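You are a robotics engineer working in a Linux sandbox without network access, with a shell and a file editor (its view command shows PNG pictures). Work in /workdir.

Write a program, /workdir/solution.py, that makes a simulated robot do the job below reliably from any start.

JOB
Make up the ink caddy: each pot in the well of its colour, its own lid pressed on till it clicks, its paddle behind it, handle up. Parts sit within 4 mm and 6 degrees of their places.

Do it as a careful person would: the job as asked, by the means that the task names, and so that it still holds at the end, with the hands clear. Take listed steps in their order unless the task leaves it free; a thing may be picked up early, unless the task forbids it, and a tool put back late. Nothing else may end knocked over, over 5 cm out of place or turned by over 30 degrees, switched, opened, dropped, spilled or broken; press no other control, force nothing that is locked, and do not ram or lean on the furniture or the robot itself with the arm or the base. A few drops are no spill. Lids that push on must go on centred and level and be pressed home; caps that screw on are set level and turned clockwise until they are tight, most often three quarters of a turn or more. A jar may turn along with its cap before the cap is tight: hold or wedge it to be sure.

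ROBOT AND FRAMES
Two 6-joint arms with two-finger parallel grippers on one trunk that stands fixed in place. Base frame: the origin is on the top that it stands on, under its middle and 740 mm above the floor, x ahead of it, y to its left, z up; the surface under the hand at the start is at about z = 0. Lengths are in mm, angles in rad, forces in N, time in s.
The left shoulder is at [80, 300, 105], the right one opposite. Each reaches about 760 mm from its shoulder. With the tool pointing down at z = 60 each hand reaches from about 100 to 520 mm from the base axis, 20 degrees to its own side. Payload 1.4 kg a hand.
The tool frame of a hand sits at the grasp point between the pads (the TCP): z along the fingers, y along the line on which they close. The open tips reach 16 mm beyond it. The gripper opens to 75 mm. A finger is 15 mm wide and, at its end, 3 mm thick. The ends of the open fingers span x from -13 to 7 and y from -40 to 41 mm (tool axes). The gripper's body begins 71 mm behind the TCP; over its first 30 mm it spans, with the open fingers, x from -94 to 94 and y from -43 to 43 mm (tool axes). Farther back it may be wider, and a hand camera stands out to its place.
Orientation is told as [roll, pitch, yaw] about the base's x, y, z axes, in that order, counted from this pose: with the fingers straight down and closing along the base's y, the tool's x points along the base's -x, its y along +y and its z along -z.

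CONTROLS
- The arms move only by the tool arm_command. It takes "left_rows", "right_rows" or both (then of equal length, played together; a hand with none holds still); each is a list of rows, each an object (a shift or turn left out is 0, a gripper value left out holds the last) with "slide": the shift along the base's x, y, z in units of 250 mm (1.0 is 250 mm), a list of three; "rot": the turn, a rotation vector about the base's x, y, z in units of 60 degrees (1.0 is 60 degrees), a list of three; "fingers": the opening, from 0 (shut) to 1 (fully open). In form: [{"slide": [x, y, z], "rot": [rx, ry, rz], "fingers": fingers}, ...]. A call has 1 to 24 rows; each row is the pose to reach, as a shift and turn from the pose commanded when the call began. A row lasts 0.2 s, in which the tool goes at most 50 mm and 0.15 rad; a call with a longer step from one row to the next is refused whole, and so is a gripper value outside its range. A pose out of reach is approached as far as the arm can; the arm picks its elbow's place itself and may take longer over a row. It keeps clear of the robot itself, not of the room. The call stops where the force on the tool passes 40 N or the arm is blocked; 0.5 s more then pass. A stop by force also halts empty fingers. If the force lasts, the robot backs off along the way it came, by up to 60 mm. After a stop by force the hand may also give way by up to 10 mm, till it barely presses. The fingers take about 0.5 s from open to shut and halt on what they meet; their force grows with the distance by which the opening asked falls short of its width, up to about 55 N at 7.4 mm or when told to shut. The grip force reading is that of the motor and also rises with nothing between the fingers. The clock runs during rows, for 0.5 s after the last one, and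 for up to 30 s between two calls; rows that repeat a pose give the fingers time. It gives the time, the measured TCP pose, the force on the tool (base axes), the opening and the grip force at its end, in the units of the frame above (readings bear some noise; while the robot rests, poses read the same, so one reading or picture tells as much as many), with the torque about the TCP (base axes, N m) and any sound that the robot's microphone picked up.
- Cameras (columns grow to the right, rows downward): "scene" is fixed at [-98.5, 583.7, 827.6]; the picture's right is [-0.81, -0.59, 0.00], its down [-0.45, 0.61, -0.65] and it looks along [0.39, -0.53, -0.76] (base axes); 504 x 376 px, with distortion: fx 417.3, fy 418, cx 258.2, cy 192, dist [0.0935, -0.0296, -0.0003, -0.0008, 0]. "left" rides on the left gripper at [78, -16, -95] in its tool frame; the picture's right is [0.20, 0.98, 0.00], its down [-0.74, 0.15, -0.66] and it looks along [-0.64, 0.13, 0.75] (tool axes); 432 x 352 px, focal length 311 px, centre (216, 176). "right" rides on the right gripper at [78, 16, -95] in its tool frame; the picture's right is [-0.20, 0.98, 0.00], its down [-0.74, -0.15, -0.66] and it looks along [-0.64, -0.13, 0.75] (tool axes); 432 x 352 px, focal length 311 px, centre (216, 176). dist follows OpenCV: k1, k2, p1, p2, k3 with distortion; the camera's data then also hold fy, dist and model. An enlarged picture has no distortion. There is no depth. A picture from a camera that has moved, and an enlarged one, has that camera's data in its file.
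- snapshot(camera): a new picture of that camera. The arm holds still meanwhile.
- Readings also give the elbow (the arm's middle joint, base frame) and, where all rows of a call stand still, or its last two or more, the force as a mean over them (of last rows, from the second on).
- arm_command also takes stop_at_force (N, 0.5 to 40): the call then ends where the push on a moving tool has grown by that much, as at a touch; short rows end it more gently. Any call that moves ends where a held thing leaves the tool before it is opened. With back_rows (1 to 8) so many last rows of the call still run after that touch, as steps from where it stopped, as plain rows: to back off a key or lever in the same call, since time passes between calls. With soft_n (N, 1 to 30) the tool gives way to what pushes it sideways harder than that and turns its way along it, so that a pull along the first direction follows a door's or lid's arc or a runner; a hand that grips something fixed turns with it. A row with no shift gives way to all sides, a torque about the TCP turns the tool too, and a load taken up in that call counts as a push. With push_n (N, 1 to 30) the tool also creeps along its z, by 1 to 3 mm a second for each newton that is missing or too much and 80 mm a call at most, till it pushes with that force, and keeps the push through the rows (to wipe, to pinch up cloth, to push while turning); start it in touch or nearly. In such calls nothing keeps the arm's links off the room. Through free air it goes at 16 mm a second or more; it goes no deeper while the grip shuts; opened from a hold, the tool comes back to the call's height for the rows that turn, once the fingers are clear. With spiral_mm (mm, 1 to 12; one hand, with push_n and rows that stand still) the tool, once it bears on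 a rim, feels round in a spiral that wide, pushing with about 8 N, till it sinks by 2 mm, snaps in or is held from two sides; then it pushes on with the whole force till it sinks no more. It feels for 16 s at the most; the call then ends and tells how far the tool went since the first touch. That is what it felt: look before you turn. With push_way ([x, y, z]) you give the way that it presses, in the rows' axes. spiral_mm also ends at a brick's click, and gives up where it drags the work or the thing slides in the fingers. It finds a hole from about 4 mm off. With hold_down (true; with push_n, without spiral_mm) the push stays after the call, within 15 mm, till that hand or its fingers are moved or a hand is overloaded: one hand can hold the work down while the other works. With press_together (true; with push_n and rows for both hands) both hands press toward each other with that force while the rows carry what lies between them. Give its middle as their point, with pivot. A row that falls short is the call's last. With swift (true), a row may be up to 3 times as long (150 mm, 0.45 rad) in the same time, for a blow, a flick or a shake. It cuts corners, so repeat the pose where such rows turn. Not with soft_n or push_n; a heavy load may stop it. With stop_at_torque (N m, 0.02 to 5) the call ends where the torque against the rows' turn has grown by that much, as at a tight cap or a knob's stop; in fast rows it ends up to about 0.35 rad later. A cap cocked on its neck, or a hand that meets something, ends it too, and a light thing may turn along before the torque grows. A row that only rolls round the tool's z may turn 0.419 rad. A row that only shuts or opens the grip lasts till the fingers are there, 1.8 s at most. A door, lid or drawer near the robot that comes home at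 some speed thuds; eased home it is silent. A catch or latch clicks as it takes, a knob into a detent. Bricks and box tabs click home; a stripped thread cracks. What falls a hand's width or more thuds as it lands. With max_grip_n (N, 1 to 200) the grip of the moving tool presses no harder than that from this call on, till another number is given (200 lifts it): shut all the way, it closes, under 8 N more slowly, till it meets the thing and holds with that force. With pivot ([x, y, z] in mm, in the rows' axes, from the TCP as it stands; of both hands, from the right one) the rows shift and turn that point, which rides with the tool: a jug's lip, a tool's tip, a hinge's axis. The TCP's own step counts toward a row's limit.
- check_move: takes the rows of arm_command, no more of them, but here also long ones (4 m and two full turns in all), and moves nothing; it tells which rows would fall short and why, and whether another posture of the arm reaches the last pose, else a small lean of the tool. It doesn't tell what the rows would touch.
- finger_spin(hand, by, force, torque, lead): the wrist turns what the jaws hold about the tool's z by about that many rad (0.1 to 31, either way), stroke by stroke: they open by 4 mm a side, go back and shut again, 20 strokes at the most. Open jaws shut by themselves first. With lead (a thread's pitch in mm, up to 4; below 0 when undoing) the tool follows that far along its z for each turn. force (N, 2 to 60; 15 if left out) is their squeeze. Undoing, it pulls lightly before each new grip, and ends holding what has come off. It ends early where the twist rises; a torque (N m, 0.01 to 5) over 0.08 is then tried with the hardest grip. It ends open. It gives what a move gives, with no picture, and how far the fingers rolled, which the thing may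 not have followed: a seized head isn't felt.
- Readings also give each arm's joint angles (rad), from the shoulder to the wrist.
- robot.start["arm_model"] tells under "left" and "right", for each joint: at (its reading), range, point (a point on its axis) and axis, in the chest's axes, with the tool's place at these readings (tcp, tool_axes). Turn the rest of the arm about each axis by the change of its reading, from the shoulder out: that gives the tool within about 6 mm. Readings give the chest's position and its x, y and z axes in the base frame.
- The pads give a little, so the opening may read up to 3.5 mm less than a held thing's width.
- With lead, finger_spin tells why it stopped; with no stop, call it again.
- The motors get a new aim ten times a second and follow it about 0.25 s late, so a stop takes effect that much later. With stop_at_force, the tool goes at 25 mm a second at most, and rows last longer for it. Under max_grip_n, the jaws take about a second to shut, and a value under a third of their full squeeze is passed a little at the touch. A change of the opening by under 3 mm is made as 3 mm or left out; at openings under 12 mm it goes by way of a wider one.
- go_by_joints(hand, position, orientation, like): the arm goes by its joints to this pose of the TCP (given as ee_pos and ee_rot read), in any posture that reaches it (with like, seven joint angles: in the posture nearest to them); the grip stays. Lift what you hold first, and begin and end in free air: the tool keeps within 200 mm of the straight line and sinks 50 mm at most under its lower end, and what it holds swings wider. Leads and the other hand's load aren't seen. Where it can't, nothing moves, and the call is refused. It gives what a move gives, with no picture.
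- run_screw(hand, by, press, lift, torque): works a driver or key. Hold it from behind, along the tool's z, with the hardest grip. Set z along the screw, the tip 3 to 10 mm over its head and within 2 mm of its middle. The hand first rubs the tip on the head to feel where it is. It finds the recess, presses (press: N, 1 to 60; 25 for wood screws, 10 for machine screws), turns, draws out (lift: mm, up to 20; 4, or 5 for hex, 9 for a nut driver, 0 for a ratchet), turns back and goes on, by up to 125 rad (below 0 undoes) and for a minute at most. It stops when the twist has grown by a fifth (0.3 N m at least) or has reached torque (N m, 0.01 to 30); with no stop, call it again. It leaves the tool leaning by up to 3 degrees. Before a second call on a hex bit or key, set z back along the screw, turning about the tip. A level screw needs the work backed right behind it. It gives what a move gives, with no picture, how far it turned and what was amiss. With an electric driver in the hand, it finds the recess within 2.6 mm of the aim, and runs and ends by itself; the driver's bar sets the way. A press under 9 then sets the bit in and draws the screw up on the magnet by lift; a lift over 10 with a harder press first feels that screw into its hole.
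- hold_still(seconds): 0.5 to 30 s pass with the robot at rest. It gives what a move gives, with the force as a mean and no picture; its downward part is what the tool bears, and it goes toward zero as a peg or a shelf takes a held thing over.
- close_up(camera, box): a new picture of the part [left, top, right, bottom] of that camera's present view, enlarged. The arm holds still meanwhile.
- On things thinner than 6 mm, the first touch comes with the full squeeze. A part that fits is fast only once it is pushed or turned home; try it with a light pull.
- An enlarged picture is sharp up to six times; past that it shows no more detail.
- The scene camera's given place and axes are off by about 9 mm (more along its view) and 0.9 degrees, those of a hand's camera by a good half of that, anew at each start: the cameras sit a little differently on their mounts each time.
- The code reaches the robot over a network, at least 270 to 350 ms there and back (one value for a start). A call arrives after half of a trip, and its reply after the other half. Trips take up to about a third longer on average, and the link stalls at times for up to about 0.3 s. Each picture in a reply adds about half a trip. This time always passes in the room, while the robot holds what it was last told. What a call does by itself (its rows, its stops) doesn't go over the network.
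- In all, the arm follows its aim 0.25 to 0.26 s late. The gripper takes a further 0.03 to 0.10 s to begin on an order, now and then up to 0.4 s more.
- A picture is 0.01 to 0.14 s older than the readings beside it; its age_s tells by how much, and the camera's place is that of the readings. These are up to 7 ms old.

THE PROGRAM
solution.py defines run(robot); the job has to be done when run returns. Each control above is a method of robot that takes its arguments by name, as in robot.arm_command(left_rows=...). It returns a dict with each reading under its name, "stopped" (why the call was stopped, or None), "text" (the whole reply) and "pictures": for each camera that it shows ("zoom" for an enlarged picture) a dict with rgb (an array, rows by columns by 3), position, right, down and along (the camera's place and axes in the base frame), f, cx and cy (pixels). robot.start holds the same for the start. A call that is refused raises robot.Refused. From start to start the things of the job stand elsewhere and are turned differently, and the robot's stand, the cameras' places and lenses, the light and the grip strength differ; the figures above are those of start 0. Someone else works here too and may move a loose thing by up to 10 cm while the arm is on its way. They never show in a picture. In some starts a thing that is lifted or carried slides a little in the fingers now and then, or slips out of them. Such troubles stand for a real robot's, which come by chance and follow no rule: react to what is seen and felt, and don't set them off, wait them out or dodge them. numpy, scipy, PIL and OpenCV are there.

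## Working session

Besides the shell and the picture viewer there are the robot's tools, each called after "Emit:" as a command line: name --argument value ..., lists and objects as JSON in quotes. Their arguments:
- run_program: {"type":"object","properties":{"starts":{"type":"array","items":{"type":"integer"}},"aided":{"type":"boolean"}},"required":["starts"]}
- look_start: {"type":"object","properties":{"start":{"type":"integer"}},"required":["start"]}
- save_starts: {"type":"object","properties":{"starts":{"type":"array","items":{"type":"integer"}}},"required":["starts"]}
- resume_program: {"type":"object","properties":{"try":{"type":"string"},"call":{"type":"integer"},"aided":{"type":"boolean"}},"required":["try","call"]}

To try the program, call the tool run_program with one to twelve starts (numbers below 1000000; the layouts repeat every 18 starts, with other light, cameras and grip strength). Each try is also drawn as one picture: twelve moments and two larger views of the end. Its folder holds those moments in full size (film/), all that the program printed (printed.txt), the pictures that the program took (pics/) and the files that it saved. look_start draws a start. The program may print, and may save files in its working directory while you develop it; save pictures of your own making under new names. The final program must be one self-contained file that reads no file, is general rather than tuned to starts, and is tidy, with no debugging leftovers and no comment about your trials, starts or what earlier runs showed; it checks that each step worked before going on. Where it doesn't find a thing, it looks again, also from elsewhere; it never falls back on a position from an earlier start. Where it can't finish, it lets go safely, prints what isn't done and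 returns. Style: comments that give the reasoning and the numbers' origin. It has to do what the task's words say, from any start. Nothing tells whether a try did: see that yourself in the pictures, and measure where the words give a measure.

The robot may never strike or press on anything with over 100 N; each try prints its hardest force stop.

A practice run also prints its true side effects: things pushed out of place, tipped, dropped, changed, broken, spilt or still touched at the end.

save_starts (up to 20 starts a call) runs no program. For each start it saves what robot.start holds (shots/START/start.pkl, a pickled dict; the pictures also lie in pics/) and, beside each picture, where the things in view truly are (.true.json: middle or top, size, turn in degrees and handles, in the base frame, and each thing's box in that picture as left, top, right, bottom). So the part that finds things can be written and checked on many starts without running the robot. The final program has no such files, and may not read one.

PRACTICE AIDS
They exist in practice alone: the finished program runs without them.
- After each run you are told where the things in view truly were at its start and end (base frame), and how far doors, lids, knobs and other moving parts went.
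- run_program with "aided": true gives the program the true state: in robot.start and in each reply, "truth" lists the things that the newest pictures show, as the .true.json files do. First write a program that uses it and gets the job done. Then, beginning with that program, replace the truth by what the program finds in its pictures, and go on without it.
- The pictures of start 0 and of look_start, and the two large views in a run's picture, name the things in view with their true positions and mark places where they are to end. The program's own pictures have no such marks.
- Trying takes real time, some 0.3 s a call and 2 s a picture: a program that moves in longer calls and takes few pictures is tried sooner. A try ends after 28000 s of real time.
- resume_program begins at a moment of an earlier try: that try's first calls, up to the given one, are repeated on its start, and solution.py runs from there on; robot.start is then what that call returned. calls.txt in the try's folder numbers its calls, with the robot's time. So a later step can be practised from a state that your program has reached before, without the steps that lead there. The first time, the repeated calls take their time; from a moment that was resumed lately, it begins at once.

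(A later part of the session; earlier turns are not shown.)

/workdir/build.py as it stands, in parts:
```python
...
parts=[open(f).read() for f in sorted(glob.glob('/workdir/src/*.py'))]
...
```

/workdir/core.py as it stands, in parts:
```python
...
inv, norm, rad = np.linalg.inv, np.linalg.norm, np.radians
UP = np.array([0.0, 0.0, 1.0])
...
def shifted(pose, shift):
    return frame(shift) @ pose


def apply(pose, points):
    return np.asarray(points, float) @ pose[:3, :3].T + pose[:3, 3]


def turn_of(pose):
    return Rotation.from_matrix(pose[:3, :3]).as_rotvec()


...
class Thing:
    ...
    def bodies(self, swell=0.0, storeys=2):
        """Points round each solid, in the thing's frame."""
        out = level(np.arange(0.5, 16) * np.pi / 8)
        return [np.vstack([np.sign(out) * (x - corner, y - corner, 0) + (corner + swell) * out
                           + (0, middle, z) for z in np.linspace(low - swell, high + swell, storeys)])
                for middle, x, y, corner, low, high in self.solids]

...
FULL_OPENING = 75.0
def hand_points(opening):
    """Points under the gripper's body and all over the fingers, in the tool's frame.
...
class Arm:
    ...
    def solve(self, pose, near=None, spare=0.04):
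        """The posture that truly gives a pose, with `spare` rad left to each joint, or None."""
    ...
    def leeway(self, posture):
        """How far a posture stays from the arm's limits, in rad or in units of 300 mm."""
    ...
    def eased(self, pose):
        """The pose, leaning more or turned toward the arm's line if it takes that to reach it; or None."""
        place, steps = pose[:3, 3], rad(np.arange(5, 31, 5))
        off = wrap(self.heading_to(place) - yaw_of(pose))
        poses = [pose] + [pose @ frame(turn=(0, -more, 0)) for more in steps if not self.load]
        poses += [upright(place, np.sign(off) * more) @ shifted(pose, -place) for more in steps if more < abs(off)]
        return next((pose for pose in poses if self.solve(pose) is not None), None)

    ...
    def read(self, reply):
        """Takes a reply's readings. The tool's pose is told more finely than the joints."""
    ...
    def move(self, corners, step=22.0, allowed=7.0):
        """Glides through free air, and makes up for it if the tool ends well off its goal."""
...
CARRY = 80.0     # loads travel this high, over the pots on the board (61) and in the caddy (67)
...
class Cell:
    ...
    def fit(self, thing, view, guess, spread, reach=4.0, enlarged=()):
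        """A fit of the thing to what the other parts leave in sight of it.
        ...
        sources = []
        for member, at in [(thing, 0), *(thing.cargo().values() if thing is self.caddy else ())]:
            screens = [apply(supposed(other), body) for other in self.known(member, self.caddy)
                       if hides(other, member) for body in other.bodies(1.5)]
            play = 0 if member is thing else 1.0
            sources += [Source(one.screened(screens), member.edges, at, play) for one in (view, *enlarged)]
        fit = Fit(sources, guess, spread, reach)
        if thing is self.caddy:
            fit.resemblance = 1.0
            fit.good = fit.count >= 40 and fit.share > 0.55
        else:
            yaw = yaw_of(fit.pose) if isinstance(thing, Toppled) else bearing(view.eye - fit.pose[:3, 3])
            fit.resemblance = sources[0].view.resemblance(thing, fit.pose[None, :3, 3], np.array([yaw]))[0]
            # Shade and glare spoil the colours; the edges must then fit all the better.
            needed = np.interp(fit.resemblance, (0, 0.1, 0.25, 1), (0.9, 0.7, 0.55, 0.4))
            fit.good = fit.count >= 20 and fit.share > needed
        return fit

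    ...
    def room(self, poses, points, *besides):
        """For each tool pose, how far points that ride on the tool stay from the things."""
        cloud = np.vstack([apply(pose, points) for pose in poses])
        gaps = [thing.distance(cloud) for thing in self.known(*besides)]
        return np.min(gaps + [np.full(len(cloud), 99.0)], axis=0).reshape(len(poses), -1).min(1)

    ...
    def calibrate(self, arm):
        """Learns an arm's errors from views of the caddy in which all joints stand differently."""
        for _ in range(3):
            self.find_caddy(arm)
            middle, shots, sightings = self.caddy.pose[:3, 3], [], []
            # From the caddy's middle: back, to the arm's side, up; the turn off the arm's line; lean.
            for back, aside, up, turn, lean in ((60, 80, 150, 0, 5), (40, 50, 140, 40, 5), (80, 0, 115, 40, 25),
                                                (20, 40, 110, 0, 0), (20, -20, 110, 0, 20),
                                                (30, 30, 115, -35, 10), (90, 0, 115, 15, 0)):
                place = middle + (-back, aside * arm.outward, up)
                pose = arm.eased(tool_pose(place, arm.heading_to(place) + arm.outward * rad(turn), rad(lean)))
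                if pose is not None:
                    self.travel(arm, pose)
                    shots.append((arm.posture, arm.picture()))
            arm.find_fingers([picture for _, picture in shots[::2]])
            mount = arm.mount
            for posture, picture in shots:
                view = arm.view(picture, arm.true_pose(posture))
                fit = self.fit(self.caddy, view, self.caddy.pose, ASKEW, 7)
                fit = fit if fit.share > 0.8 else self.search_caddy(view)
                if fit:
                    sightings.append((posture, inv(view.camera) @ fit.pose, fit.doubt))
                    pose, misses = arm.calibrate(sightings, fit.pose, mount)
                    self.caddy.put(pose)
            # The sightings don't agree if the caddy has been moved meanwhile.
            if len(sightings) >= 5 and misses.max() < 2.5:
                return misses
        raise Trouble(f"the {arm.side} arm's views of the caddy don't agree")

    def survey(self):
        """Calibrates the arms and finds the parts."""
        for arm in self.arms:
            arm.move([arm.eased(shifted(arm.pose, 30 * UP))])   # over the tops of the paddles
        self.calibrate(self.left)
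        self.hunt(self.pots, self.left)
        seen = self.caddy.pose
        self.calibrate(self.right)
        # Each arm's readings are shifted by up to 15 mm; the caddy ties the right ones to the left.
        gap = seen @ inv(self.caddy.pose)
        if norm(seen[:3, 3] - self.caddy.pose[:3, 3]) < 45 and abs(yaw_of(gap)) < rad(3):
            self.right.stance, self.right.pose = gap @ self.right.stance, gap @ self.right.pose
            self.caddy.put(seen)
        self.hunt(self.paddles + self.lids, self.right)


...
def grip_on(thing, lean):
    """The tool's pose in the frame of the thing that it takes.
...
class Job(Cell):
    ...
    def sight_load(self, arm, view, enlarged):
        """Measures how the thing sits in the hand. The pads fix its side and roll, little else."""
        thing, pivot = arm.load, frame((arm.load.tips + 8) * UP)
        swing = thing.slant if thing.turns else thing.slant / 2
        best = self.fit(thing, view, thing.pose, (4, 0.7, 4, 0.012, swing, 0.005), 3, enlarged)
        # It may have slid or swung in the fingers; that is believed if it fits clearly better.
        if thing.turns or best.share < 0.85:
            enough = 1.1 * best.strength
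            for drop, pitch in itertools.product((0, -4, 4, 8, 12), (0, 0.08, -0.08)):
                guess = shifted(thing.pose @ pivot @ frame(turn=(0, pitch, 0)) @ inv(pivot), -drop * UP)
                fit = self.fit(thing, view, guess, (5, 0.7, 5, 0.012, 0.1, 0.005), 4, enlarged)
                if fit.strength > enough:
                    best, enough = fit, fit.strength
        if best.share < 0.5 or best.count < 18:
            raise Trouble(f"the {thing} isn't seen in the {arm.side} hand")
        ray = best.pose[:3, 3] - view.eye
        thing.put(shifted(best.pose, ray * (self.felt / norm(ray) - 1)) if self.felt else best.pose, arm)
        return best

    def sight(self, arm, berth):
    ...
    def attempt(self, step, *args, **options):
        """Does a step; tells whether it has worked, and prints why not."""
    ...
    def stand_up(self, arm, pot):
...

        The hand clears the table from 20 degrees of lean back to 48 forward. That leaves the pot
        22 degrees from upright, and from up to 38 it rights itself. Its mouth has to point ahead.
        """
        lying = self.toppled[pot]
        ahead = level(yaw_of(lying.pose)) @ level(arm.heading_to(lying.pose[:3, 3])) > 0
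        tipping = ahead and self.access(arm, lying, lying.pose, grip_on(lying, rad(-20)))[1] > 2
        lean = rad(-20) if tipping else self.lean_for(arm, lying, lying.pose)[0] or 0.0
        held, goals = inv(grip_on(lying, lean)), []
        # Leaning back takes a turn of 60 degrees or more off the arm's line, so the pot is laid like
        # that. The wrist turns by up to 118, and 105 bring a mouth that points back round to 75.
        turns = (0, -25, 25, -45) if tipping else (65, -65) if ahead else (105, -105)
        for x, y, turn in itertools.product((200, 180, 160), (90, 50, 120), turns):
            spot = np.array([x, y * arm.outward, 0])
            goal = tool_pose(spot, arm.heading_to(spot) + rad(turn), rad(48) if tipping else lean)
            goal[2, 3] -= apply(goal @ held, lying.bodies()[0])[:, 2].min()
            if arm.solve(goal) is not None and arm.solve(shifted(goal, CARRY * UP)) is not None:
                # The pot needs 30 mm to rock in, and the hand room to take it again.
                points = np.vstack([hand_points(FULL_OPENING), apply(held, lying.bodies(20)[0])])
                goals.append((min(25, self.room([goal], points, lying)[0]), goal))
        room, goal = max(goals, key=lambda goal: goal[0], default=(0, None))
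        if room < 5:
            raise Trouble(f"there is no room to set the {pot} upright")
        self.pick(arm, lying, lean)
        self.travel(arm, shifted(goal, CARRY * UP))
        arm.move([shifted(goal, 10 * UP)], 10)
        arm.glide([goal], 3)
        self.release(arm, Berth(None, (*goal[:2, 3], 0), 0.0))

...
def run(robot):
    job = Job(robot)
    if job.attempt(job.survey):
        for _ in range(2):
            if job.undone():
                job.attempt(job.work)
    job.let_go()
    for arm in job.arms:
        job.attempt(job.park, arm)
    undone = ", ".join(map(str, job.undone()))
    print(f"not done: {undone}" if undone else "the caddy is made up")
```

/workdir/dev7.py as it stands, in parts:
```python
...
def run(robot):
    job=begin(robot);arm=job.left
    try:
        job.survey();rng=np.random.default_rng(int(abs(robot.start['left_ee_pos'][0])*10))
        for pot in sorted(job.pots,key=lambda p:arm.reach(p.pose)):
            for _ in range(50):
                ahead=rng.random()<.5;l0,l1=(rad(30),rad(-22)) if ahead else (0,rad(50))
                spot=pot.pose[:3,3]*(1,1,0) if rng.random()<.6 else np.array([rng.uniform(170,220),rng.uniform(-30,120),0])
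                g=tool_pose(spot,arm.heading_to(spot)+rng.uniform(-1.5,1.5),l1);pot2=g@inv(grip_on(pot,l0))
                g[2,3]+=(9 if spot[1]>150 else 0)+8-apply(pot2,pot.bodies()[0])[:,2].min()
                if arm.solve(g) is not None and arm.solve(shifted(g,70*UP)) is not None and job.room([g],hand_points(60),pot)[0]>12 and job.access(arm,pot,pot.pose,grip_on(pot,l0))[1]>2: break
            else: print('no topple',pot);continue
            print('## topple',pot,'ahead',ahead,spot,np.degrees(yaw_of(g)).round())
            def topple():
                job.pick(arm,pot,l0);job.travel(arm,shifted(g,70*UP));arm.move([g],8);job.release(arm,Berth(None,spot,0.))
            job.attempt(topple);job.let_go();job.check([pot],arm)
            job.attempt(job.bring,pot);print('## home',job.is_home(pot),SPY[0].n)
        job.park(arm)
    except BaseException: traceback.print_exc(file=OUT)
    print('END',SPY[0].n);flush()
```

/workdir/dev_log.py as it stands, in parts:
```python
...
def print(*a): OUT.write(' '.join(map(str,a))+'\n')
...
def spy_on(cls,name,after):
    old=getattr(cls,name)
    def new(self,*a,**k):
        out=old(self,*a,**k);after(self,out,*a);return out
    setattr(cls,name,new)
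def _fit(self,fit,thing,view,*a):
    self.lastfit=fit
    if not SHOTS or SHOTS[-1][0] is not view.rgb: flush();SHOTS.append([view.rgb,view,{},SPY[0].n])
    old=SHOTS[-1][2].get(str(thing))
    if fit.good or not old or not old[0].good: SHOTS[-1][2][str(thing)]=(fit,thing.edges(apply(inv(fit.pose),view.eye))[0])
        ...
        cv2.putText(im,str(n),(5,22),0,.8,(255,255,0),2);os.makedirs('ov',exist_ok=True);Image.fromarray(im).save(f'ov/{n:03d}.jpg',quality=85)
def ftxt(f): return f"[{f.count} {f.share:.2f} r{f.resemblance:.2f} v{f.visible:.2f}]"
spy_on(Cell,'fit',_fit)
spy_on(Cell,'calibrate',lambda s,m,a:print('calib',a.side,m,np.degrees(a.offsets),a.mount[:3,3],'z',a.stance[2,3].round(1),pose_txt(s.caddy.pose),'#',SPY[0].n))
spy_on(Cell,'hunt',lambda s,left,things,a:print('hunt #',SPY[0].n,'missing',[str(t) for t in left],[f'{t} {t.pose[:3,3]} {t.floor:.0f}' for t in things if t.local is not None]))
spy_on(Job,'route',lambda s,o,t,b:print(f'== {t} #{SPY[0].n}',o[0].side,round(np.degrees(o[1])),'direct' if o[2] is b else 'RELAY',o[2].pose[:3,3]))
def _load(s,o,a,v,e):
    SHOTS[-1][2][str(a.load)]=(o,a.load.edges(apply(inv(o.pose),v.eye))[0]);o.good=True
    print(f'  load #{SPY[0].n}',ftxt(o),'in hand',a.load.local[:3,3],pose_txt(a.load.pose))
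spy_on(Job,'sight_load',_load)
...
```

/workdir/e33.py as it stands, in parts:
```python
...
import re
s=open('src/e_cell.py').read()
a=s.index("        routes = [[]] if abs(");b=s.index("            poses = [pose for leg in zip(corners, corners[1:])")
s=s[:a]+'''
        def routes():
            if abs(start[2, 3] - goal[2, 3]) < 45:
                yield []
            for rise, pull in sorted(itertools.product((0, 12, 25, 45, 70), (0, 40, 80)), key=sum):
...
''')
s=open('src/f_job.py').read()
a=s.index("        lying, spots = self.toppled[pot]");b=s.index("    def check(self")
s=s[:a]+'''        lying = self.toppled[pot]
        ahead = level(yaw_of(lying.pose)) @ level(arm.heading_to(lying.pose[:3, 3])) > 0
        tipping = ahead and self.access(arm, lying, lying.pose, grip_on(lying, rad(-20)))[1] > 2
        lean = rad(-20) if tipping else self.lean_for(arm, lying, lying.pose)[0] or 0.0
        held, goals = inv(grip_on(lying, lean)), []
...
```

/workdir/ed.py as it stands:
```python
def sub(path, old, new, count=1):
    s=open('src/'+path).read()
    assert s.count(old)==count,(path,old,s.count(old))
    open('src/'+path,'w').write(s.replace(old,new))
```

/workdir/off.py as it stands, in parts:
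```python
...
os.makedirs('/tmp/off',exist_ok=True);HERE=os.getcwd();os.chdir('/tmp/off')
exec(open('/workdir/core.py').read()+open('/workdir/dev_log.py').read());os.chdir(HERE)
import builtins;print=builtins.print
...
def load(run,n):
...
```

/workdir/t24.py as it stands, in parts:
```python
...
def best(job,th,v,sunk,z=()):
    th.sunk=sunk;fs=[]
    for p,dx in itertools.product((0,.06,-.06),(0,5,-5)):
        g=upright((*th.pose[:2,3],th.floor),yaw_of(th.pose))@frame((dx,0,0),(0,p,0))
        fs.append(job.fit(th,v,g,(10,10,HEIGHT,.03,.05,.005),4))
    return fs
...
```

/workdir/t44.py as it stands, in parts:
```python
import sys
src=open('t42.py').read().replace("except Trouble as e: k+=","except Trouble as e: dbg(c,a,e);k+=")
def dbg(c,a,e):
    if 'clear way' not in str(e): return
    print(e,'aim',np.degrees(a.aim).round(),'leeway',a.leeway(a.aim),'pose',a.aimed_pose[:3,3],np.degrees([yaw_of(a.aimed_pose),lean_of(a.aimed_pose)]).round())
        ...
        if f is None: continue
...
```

```bash
cd /workdir && cat /tmp/m2.txt; for s in 40 5 36; do echo "#### $s"; grep -v "^  \(miss\|caddy\|load\|settle\|grip\|locate\|insert\)" runs/032_start$s/log.txt | grep -v "^hunt.*missing \[\] \[\]" | cut -c1-150 | tail -n +5 | head -60; done
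```

```text
4 [372.  -2.] 357 2687 19 
 blu l10 r10,yel l10 r10,red l14,whi l10,bla l10,
,bla r10 l10,whi r10 l10,red r10,yel r10,blu r10,
,bla r14 l14,whi r26,red r14,yel r10,blu r10,

7 [366. -37.] 344 2623 24 
 bla l10 r10,whi l10 r10,red l14,yel l10,blu l10,
,blu r10 l10,yel r10,red r10,whi r10,bla r10,
,blu r30 l18,yel r30,red r18,whi r14,bla r10,

2 [309. -51.] 244 1840 13 
 bla l10 r10,whi l18,red l10,yel l10,blu l10,
,yel r10,red r10,whi r10,
,blu r22 l14,yel r22,red r10,bla r10,

#### 40
## topple black pot ahead False [259.1 334.6   0. ] 51.0
  toppled #69 toppled black pot [250.8 325.6   8. ] tilt [0.  0.2] yaw -128.1 9.0 [52 0.49 r0.45 v1.00]
  toppled #71 toppled black pot [251.  324.2   7.9] tilt [-0.  0.] yaw -128.5 9.0 [123 0.80 r0.82 v1.00]
  toppled #73 toppled black pot [250.8 324.5   7.5] tilt [ 0. -0.] yaw -128.2 9.0 [119 0.78 r0.86 v1.00]
  stood #83 black pot left lean 11.0
  toppled #86 toppled black pot [204.9  94.8   0.4] tilt [-0.   0.1] yaw -130.2 0.0 [88 0.81 r0.49 v1.00]
  toppled #88 toppled black pot [206.4  93.9   1.7] tilt [-0.   0.1] yaw -130.4 0.0 [95 0.90 r0.74 v1.00]
  toppled #90 toppled black pot [206.7  92.5   2.7] tilt [-0. -0.] yaw -130.2 0.0 [96 0.91 r0.74 v1.00]
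  #99 stopped None {'left hand out of reach, approached as far as the arm can': "row 7 (row 7: the arm would meet the robot's body; short by 11.0 mm a
  #99 text ["left hand out of reach, approached as far as the arm can: row 7 (row 7: the arm would meet the robot's body; short by 11.0 mm and 0.0 rad
  #100 stopped None {'left hand out of reach, approached as far as the arm can': "row 2 (row 2: the arm would meet the robot's body; short by 4.0 mm a
  #100 text ["left hand out of reach, approached as far as the arm can: row 2 (row 2: the arm would meet the robot's body; short by 4.0 mm and 0.0 rad
  stood #104 black pot left lean 45.0
hunt # 106 missing [] ['black pot [178.6 115.3   0.7] 0']
== black pot #106 left 10 direct [410.7 125.9  14. ]
hunt # 136 missing [] ['black pot [408.  127.5  13.6] 14']
## home True 136
## topple yellow pot ahead False [295.1 415.9   0. ] 79.0
  toppled #152 toppled yellow pot [286.5 398.2   7.5] tilt [0.  0.2] yaw -102.3 9.0 [94 0.89 r0.64 v1.00]
  toppled #154 toppled yellow pot [287.  396.6   7.9] tilt [-0. -0.] yaw -102.3 9.0 [116 0.75 r1.00 v1.00]
  toppled #156 toppled yellow pot [286.8 397.    7.2] tilt [-0.   0.1] yaw -102.0 9.0 [100 0.66 r1.00 v1.00]
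  stood #166 yellow pot left lean 11.0
  toppled #169 toppled yellow pot [202.2  96.5   0.7] tilt [-0. -0.] yaw -130.5 0.0 [85 0.80 r0.59 v1.00]
  toppled #171 toppled yellow pot [203.6  95.4   1.9] tilt [-0.   0.2] yaw -130.5 0.0 [90 0.85 r0.82 v1.00]
  toppled #173 toppled yellow pot [203.8  93.9   3.3] tilt [-0.  -0.1] yaw -130.2 0.0 [97 0.92 r0.65 v1.00]
  #182 stopped stopped in row 8 (left hand): the held thing left the tool; the commanded pose is now the measured one {'left hand out of reach, approa
  #182 text ["left hand out of reach, approached as far as the arm can: row 7 (row 7: the arm would meet the robot's body; short by 7.0 mm and 0.0 rad
  held #182 [0.5 0.2 8. ] F [-0.5  1.5  1. ] lean 47.0 yaw -55.0
the toppled yellow pot has slipped out of the left hand
hunt # 184 missing [] ['yellow pot [187.5 109.5   0.9] 0']
== yellow pot #184 right 10 direct [390.1 -63.9  12.2]
hunt # 212 missing [] ['yellow pot [393.1 -65.6  14.7] 14']
## home True 212
## topple white pot ahead False [202.8  85.7   0. ] -136.0
  toppled #231 toppled white pot [219.2  93.   -0.3] tilt [-0.  0.] yaw 41.5 0.0 [38 0.32 r0.89 v1.00]
  toppled #233 toppled white pot [217.4  94.2  -1.5] tilt [ 0.  -0.3] yaw 42.1 0.0 [92 0.78 r0.97 v1.00]
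  toppled #235 toppled white pot [217.3  91.7  -0.9] tilt [-0.  -0.2] yaw 41.9 0.0 [81 0.69 r0.66 v1.00]
  stood #247 white pot left lean 10.0
  toppled #250 toppled white pot [202.8  88.   -0.6] tilt [ 0.  -0.1] yaw -130.7 0.0 [38 0.54 r0.61 v1.00]
  toppled #252 toppled white pot [203.8  88.    2.1] tilt [-0.   0.1] yaw -130.1 0.0 [68 0.97 r0.82 v1.00]
  toppled #254 toppled white pot [203.7  86.3   3.1] tilt [-0.   0.1] yaw -130.0 0.0 [65 0.93 r0.58 v1.00]
  #262 stopped None {'left hand out of reach, approached as far as the arm can': "row 7 (row 7: the arm would meet the robot's body; short by 12.0 mm 
  #262 text ["left hand out of reach, approached as far as the arm can: row 7 (row 7: the arm would meet the robot's body; short by 12.0 mm and 0.0 ra
  #263 stopped None {'left hand out of reach, approached as far as the arm can': "row 1 (row 1: the arm would meet the robot's body; short by 3.0 mm a
  #263 text ["left hand out of reach, approached as far as the arm can: row 1 (row 1: the arm would meet the robot's body; short by 3.0 mm and 0.017 r
  #264 stopped None {'left hand out of reach, approached as far as the arm can': "row 2 (row 2: the arm would meet the robot's body; short by 5.0 mm a
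  #264 text ["left hand out of reach, approached as far as the arm can: row 2 (row 2: the arm would meet the robot's body; short by 5.0 mm and 0.0 rad
  stood #268 white pot left lean 45.0
hunt # 270 missing [] ['white pot [181.1 112.9   0.1] 0']
== white pot #270 left 10 direct [403.8  62.3  13.6]
hunt # 301 missing [] ['white pot [403.2  65.3  14.9] 14']
## home True 301
## topple blue pot ahead False [171.8 104.7   0. ] -35.0
  #310 stopped stopped in row 16 (left hand): the held thing left the tool; the commanded pose is now the measured one {'stopped in row 16 (left hand)
  #310 text ['stopped in row 16 (left hand): the held thing left the tool; the commanded pose is now the measured one']
  held #310 [ 0.5 -2.9 -2.5] F [0.4 0.6 1.1] lean 50.0 yaw -35.0
the blue pot has slipped out of the left hand
  toppled #312 toppled blue pot [159.4 105.3   0.5] tilt [-0.   0.2] yaw 146.4 0.0 [98 0.91 r0.94 v1.00]
  toppled #314 toppled blue pot [158.4 104.7   1.2] tilt [ 0.  -0.2] yaw 146.5 0.0 [134 0.87 r0.92 v1.00]
  toppled #316 toppled blue pot [158.2 104.5   0.9] tilt [-0. -0.] yaw 146.4 0.0 [111 0.73 r0.95 v1.00]
#### 5
## topple black pot ahead False [283.5 285.5   0. ] 47.0
  toppled #73 toppled black pot [267.5 279.1   7.1] tilt [ 0. -0.] yaw -136.7 9.0 [45 0.42 r0.71 v1.00]
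  toppled #75 toppled black pot [267.8 277.6   6.7] tilt [ 0.  -0.1] yaw -137.0 9.0 [117 0.77 r0.73 v1.00]
  toppled #77 toppled black pot [267.5 278.    6.2] tilt [-0.  -0.1] yaw -136.7 9.0 [119 0.79 r0.85 v1.00]
  stood #89 black pot left lean 11.0
  toppled #92 toppled black pot [201.7  87.7  -0.3] tilt [-0.   0.3] yaw 18.1 0.0 [94 0.87 r0.55 v1.00]
  toppled #94 toppled black pot [198.1  86.9   0.6] tilt [-0.   0.2] yaw 18.3 0.0 [98 0.92 r0.76 v1.00]
  toppled #96 toppled black pot [197.6  86.8   0.5] tilt [0.  0.4] yaw 18.2 0.0 [90 0.85 r0.68 v1.00]
  stood #107 black pot left lean 48.0
hunt # 109 missing [] ['black pot [203.3 105.9  -0.9] 0']
== black pot #109 right 10 direct [ 342.7 -116.8   14. ]
hunt # 136 missing [] ['black pot [ 342.9 -118.7   14.4] 14']
## home True 136
## topple yellow pot ahead False [275.8 385.8   0. ] 13.0
  toppled #154 toppled yellow pot [263.1 370.7   6.8] tilt [-0.  -0.4] yaw -161.7 9.0 [117 0.75 r0.98 v1.00]
  toppled #156 toppled yellow pot [262.4 369.8   6.9] tilt [-0.  -0.5] yaw -161.4 9.0 [106 0.70 r0.91 v1.00]
  toppled #158 toppled yellow pot [262.5 370.5   6.7] tilt [-0.  -0.3] yaw -161.2 9.0 [104 0.68 r0.95 v1.00]
  stood #169 yellow pot left lean 11.0
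  toppled #172 toppled yellow pot [200.9  92.6   0.1] tilt [ 0. -0.] yaw -131.0 0.0 [84 0.79 r0.65 v1.00]
  toppled #174 toppled yellow pot [202.9  92.9   1.8] tilt [-0.   0.1] yaw -131.2 0.0 [95 0.89 r0.77 v1.00]
  toppled #176 toppled yellow pot [202.6  91.6   2.7] tilt [-0.   0.1] yaw -131.1 0.0 [86 0.81 r0.67 v1.00]
  stood #189 yellow pot left lean 47.0
hunt # 191 missing [] ['yellow pot [195.1 108.5   0.3] 0']
== yellow pot #191 left 10 direct [331.3  73.2  12.7]
hunt # 220 missing [] ['yellow pot [330.   74.7  14.7] 14']
## home True 220
## topple white pot ahead True [359.2 233.9  -0. ] 67.0
  toppled #238 toppled white pot [366.5 252.9   7.5] tilt [-0.  -0.1] yaw 68.3 9.0 [61 0.87 r0.76 v1.00]
  toppled #241 toppled white pot [365.  251.1   6.9] tilt [ 0.  -0.1] yaw 68.4 9.0 [65 0.92 r0.84 v1.00]
  toppled #243 toppled white pot [364.6 251.    6.6] tilt [ 0.  -0.1] yaw 68.4 9.0 [60 0.85 r0.92 v1.00]
  stood #254 white pot left lean 48.0
hunt # 256 missing [] ['white pot [201.7 114.3  -1. ] 0']
== white pot #256 right 10 direct [337.5 -53.2  13.3]
hunt # 288 missing [] ['white pot [338.4 -55.3  14.9] 14']
## home True 288
## topple blue pot ahead False [389.3 327.8   0. ] 75.0
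  toppled #306 toppled blue pot [386.4 316.7   6.9] tilt [0.  0.3] yaw -101.8 9.0 [94 0.87 r0.61 v1.00]
  toppled #308 toppled blue pot [386.7 314.2   6.6] tilt [-0.  0.] yaw -102.4 9.0 [119 0.79 r0.83 v1.00]
  toppled #310 toppled blue pot [386.4 315.    5.7] tilt [-0. -0.] yaw -102.0 9.0 [106 0.70 r0.87 v1.00]
  stood #320 blue pot left lean 10.0
  toppled #323 toppled blue pot [201.8  91.6   0.1] tilt [-0. -0.] yaw -131.0 0.0 [92 0.87 r0.61 v1.00]
  toppled #325 toppled blue pot [203.1  91.6   1.3] tilt [-0.   0.1] yaw -131.1 0.0 [96 0.91 r0.72 v1.00]
  toppled #327 toppled blue pot [203.4  90.7   3.1] tilt [-0. -0.] yaw -131.0 0.0 [96 0.91 r0.76 v1.00]
  stood #337 blue pot left lean 48.0
hunt # 339 missing [] ['blue pot [196.3 113.3   0.2] 0']
== blue pot #339 left 10 direct [327.5 137.6  13.8]
hunt # 367 missing [] ['blue pot [324.3 141.4  13.5] 14']
## home True 367
## topple red pot ahead False [200.6 -17.6   0. ] -71.0
the red pot isn't seen where it was
hunt # 373 missing [] ['red pot [289.9 360.9   7.7] 9']
== red pot #373 left 10 direct [334.4  12.8  11.8]
hunt # 407 missing [] ['red pot [336.3  12.1  15.9] 14']
## home True 407
END 408
#### 36
## topple black pot ahead False [262.5 348.4   0. ] -26.0
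  toppled #72 toppled black pot [248.9 355.7   8.3] tilt [-0.  -0.2] yaw 153.1 9.0 [91 0.84 r0.64 v1.00]
  toppled #74 toppled black pot [247.7 355.3   7.1] tilt [ 0.  -0.5] yaw 153.5 9.0 [117 0.76 r0.87 v1.00]
  toppled #76 toppled black pot [248.4 355.    7.7] tilt [-0.  -0.4] yaw 153.0 9.0 [100 0.66 r0.86 v1.00]
  stood #86 black pot left lean 12.0
  toppled #89 toppled black pot [208.3 100.9  -0.4] tilt [ 0.  -0.1] yaw -131.4 0.0 [75 0.71 r0.63 v1.00]
  toppled #91 toppled black pot [209.4 102.4   1.8] tilt [-0.   0.1] yaw -131.4 0.0 [94 0.89 r0.66 v1.00]
  toppled #93 toppled black pot [209.5 101.6   2.8] tilt [-0.   0.1] yaw -131.3 0.0 [95 0.90 r0.78 v1.00]
  stood #108 black pot left lean 47.0
hunt # 110 missing [] ['black pot [191.4 104.5  -0.2] 0']
== black pot #110 right 10 direct [ 311. -128.   14.]
hunt # 141 missing [] ['black pot [ 310.6 -129.8   13.9] 14']
## home True 141
## topple yellow pot ahead False [286.9 433.9   0. ] 54.0
  #152 stopped stopped in row 7 (left hand): the held thing left the tool; the commanded pose is now the measured one {'stopped in row 7 (left hand)':
  #152 text ['stopped in row 7 (left hand): the held thing left the tool; the commanded pose is now the measured one']
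  held #152 [3.5 1.4 1.8] F [-0.9  0.2  0.4] lean 1.0 yaw 30.0
the yellow pot has slipped out of the left hand
hunt # 154 missing [] ['yellow pot [288.5 436.8   9.4] 9']
== yellow pot #154 left 10 direct [343.5  60.5  12.9]
hunt # 183 missing [] ['yellow pot [341.3  61.6  14.5] 14']
## home True 183
## topple white pot ahead False [353.2 289.7   0. ] -26.0
  #192 stopped stopped in row 5 (left hand): the held thing left the tool; the commanded pose is now the measured one {'stopped in row 5 (left hand)':
  #192 text ['stopped in row 5 (left hand): the held thing left the tool; the commanded pose is now the measured one']
  held #192 [  3.   -1.2 -13.6] F [ 0.8 -0.3  0.5] lean 0.0 yaw -12.0
the white pot has slipped out of the left hand
hunt # 194 missing [] ['white pot [361.9 295.2   9.2] 9']
== white pot #194 left 18 direct [321.  -65.3  13.8]
hunt # 226 missing [] ['white pot [320.8 -63.7  16. ] 14']
## home True 226
## topple blue pot ahead False [392.4 362.9   0. ] 41.0
  toppled #245 toppled blue pot [389.1 364.    8.3] tilt [-0.  -0.1] yaw -140.7 9.0 [126 0.81 r0.78 v1.00]
  toppled #247 toppled blue pot [387.9 362.9   7.1] tilt [ 0.  -0.2] yaw -140.7 9.0 [129 0.85 r0.42 v1.00]
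  toppled #249 toppled blue pot [387.8 363.6   6.2] tilt [-0.  -0.4] yaw -140.4 9.0 [117 0.78 r0.48 v1.00]
  stood #263 blue pot left lean 31.0
  toppled #266 toppled blue pot [155.4  50.    0.9] tilt [0.  0.3] yaw 6.4 0.0 [94 0.86 r0.65 v1.00]
  toppled #268 toppled blue pot [153.2  50.2   1.2] tilt [-0.   0.3] yaw 6.7 0.0 [91 0.86 r0.96 v1.00]
  toppled #270 toppled blue pot [151.8  49.2   1.9] tilt [-0.   0.4] yaw 6.3 0.0 [92 0.87 r0.85 v1.00]
  stood #284 blue pot left lean 47.0
hunt # 286 missing [] ['blue pot [192.5  99.    0.5] 0']
== blue pot #286 left 10 direct [353.8 123.6  15. ]
hunt # 316 missing [] ['blue pot [352.8 126.7  14. ] 14']
## home True 316
## topple red pot ahead False [396.9 433.    0. ] -26.0
  toppled #335 toppled red pot [390.2 435.8   8.5] tilt [-0.  -0.3] yaw 158.6 9.0 [102 0.94 r0.65 v1.00]
  toppled #337 toppled red pot [389.5 434.9   7.2] tilt [ 0.  -0.5] yaw 158.4 9.0 [125 0.81 r0.86 v1.00]
  toppled #339 toppled red pot [390.2 433.9   7.7] tilt [ 0.  -0.6] yaw 158.2 9.0 [115 0.76 r0.97 v1.00]
  stood #351 red pot left lean 11.0
  toppled #354 toppled red pot [201.4  89.9   0.7] tilt [-0.   0.1] yaw -130.9 0.0 [83 0.77 r0.68 v1.00]
  toppled #356 toppled red pot [202.7  90.9   2.3] tilt [-0.   0.1] yaw -131.2 0.0 [89 0.84 r0.92 v1.00]
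  toppled #358 toppled red pot [202.7  89.7   3.4] tilt [-0.  0.] yaw -131.0 0.0 [96 0.91 r0.76 v1.00]
  stood #371 red pot left lean 47.0
hunt # 373 missing [] ['red pot [193.5 104.1   0. ] 0']
== red pot #373 left 10 direct [332.5   0.3  12.7]
hunt # 396 missing [] ['red pot [334.6  -0.9  15.8] 14']
## home True 396
END 397
```

```bash
cd /workdir && grep -v "^  \(miss\|caddy\|load\|settle\|grip\|locate\|insert\)" runs/032_start40/log.txt | grep -v "^hunt.*missing \[\] \[\]\|text" | cut -c1-150 | tail -n +58 | head -60
```

```text
  stood #327 blue pot left lean 11.0
  toppled #330 toppled blue pot [203.3  92.8   1. ] tilt [-0.   0.1] yaw -129.5 0.0 [89 0.82 r0.53 v1.00]
  toppled #332 toppled blue pot [204.5  91.2   2.2] tilt [-0.   0.1] yaw -130.0 0.0 [97 0.92 r0.73 v1.00]
  toppled #334 toppled blue pot [204.7  89.5   3. ] tilt [-0. -0.] yaw -129.9 0.0 [104 0.98 r0.61 v1.00]
  #342 stopped None {'left hand out of reach, approached as far as the arm can': "row 7 (row 7: the arm would meet the robot's body; short by 11.0 mm 
  #343 stopped None {'left hand out of reach, approached as far as the arm can': "row 1 (row 1: the arm would meet the robot's body; short by 8.0 mm a
  #344 stopped None {'left hand out of reach, approached as far as the arm can': "row 1 (row 1: the arm would meet the robot's body; short by 4.0 mm a
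  #345 stopped None {'left hand out of reach, approached as far as the arm can': "row 2 (row 2: the arm would meet the robot's body; short by 6.0 mm a
  stood #349 blue pot left lean 44.0
hunt # 351 missing [] ['blue pot [181.8 120.2   0.5] 0']
== blue pot #351 right 10 direct [ 386.9 -127.3   13.4]
  #362 stopped stopped in row 7 (right hand): the held thing left the tool; the commanded pose is now the measured one {'stopped in row 7 (right hand)
  held #362 [ 1.3  0.3 -5.5] F [-1.1 -0.4  0.9] lean 11.0 yaw 77.0
the blue pot has slipped out of the right hand
hunt # 366 missing [] ['blue pot [189.7 112.9   0.3] 0']
== blue pot #366 right 14 direct [ 386.9 -127.3   13.4]
hunt # 394 missing [] ['blue pot [ 387.  -131.1   14.5] 14']
## home True 394
## topple red pot ahead False [410.2 409.    0. ] 86.0
  toppled #412 toppled red pot [403.6 399.2   7.1] tilt [0.  0.3] yaw -93.2 9.0 [96 0.91 r0.69 v1.00]
  toppled #414 toppled red pot [404.  396.8   7.1] tilt [-0.   0.1] yaw -93.2 9.0 [124 0.81 r0.83 v1.00]
  toppled #416 toppled red pot [403.8 397.8   6.5] tilt [0.  0.3] yaw -93.2 9.0 [114 0.75 r0.96 v1.00]
  stood #427 red pot left lean 10.0
  toppled #430 toppled red pot [198.3  94.1   0.6] tilt [-0.   0.1] yaw -129.4 0.0 [25 0.24 r0.18 v1.00]
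  toppled #432 toppled red pot [199.9  93.1   1.7] tilt [-0.   0.1] yaw -129.7 0.0 [96 0.91 r0.81 v1.00]
  toppled #434 toppled red pot [200.   91.3   2.7] tilt [-0.  -0.1] yaw -129.6 0.0 [97 0.92 r0.56 v1.00]
  #444 stopped None {'left hand out of reach, approached as far as the arm can': "row 7 (row 7: the arm would meet the robot's body; short by 9.0 mm a
  #445 stopped None {'left hand out of reach, approached as far as the arm can': "row 2 (row 2: the arm would meet the robot's body; short by 5.0 mm a
  stood #449 red pot left lean 45.0
hunt # 451 missing [] ['red pot [187.4 115.3   0.7] 0']
== red pot #451 right 10 direct [398.7  -4.2  13. ]
hunt # 506 missing [] ['red pot [400.8  -2.3  15.4] 14']
## home True 506
END 506
```

```bash
cd /workdir && cp -r src src_032 && python3 - <<'E'
from ed import sub
sub('f_job.py','''            if arm.solve(goal) is not None and arm.solve(shifted(goal, CARRY * UP)) is not None:
                # The pot needs 30 mm to rock in, and the hand room to take it again.
                points = np.vstack([hand_points(FULL_OPENING), apply(held, lying.bodies(20)[0])])
                goals.append((min(25, self.room([goal], points, lying)[0]), goal))
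''','''            posture = arm.solve(goal)
            if posture is not None and arm.solve(shifted(goal, CARRY * UP)) is not None:
                goals.append((min(25, 125 * arm.leeway(posture), self.room([goal], points, lying)[0]), goal))
''')
sub('f_job.py','''        held, goals = inv(grip_on(lying, lean)), []
''','''        held, goals = inv(grip_on(lying, lean)), []
        # The pot needs 20 mm to rock in, and the hand room to take it again.
        points = np.vstack([hand_points(FULL_OPENING), apply(held, lying.bodies(20)[0])])
''')
sub('f_job.py','''    if job.attempt(job.survey):
''','''    if job.attempt(job.rise) and any(job.attempt(job.survey) for _ in range(2)):
''')
sub('e_cell.py','''    def survey(self):
        """Calibrates the arms and finds the parts."""
        for arm in self.arms:
            arm.move([arm.eased(shifted(arm.pose, 30 * UP))])   # over the tops of the paddles
''','''    def rise(self):
        """Lifts the hands over the tops of the paddles, which may stand right under them."""
        for arm in self.arms:
            arm.move([arm.eased(shifted(arm.pose, 30 * UP))])

    def survey(self):
        """Calibrates the arms and finds the parts."""
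''')
sub('e_cell.py','''misses.max() < 2.5:
                return misses
''','''misses.max() < 2.5:
                return
''')
sub('e_cell.py','''            fit.resemblance = 1.0
''','')
sub('f_job.py','''if self.felt else best.pose, arm)
        return best
''','''if self.felt else best.pose, arm)
''')
s=open('dev_log.py').read()
s=s.replace("r{f.resemblance:.2f}","r{getattr(f,'resemblance',1):.2f}")
s=s.replace("spy_on(Cell,'calibrate',lambda s,m,a:print('calib',a.side,m,","spy_on(Arm,'calibrate',lambda s,o,*a:MISS.append(o[1]))\nMISS=[];RECENT=[]\nspy_on(Cell,'calibrate',lambda s,m,a:print('calib',a.side,MISS[-1],")
s=s.replace("    self.lastfit=fit\n","    self.lastfit=fit;RECENT.append(fit);del RECENT[:-20]\n")
s=s.replace("def _load(s,o,a,v,e):\n","def _load(s,o,a,v,e):\n    o=min(RECENT[::-1],key=lambda f:norm(turn_of(inv(f.pose)@a.load.pose)))\n")
open('dev_log.py','w').write(s)
s=open('dev7.py').read().replace("job.survey()","job.rise();job.survey()");open('dev7.py','w').write(s)
E
python3 build.py; awk '{ if (length($0)>100) a++; if (length($0)>110) b++; if (length($0)>115) c++ } END {print a,b,c}' core.py; python3 t44.py 4; python3 build.py dev_log.py dev6.py
```

```text
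1632 lines
73 14 2
4 blu lT lT lT lT lT lT | yel lT T lT lT lT lT | red lT lT lT lT lT lT | whi lT lT lT lT T lT | bla lT lT lT lT lT lT
1743 lines
```

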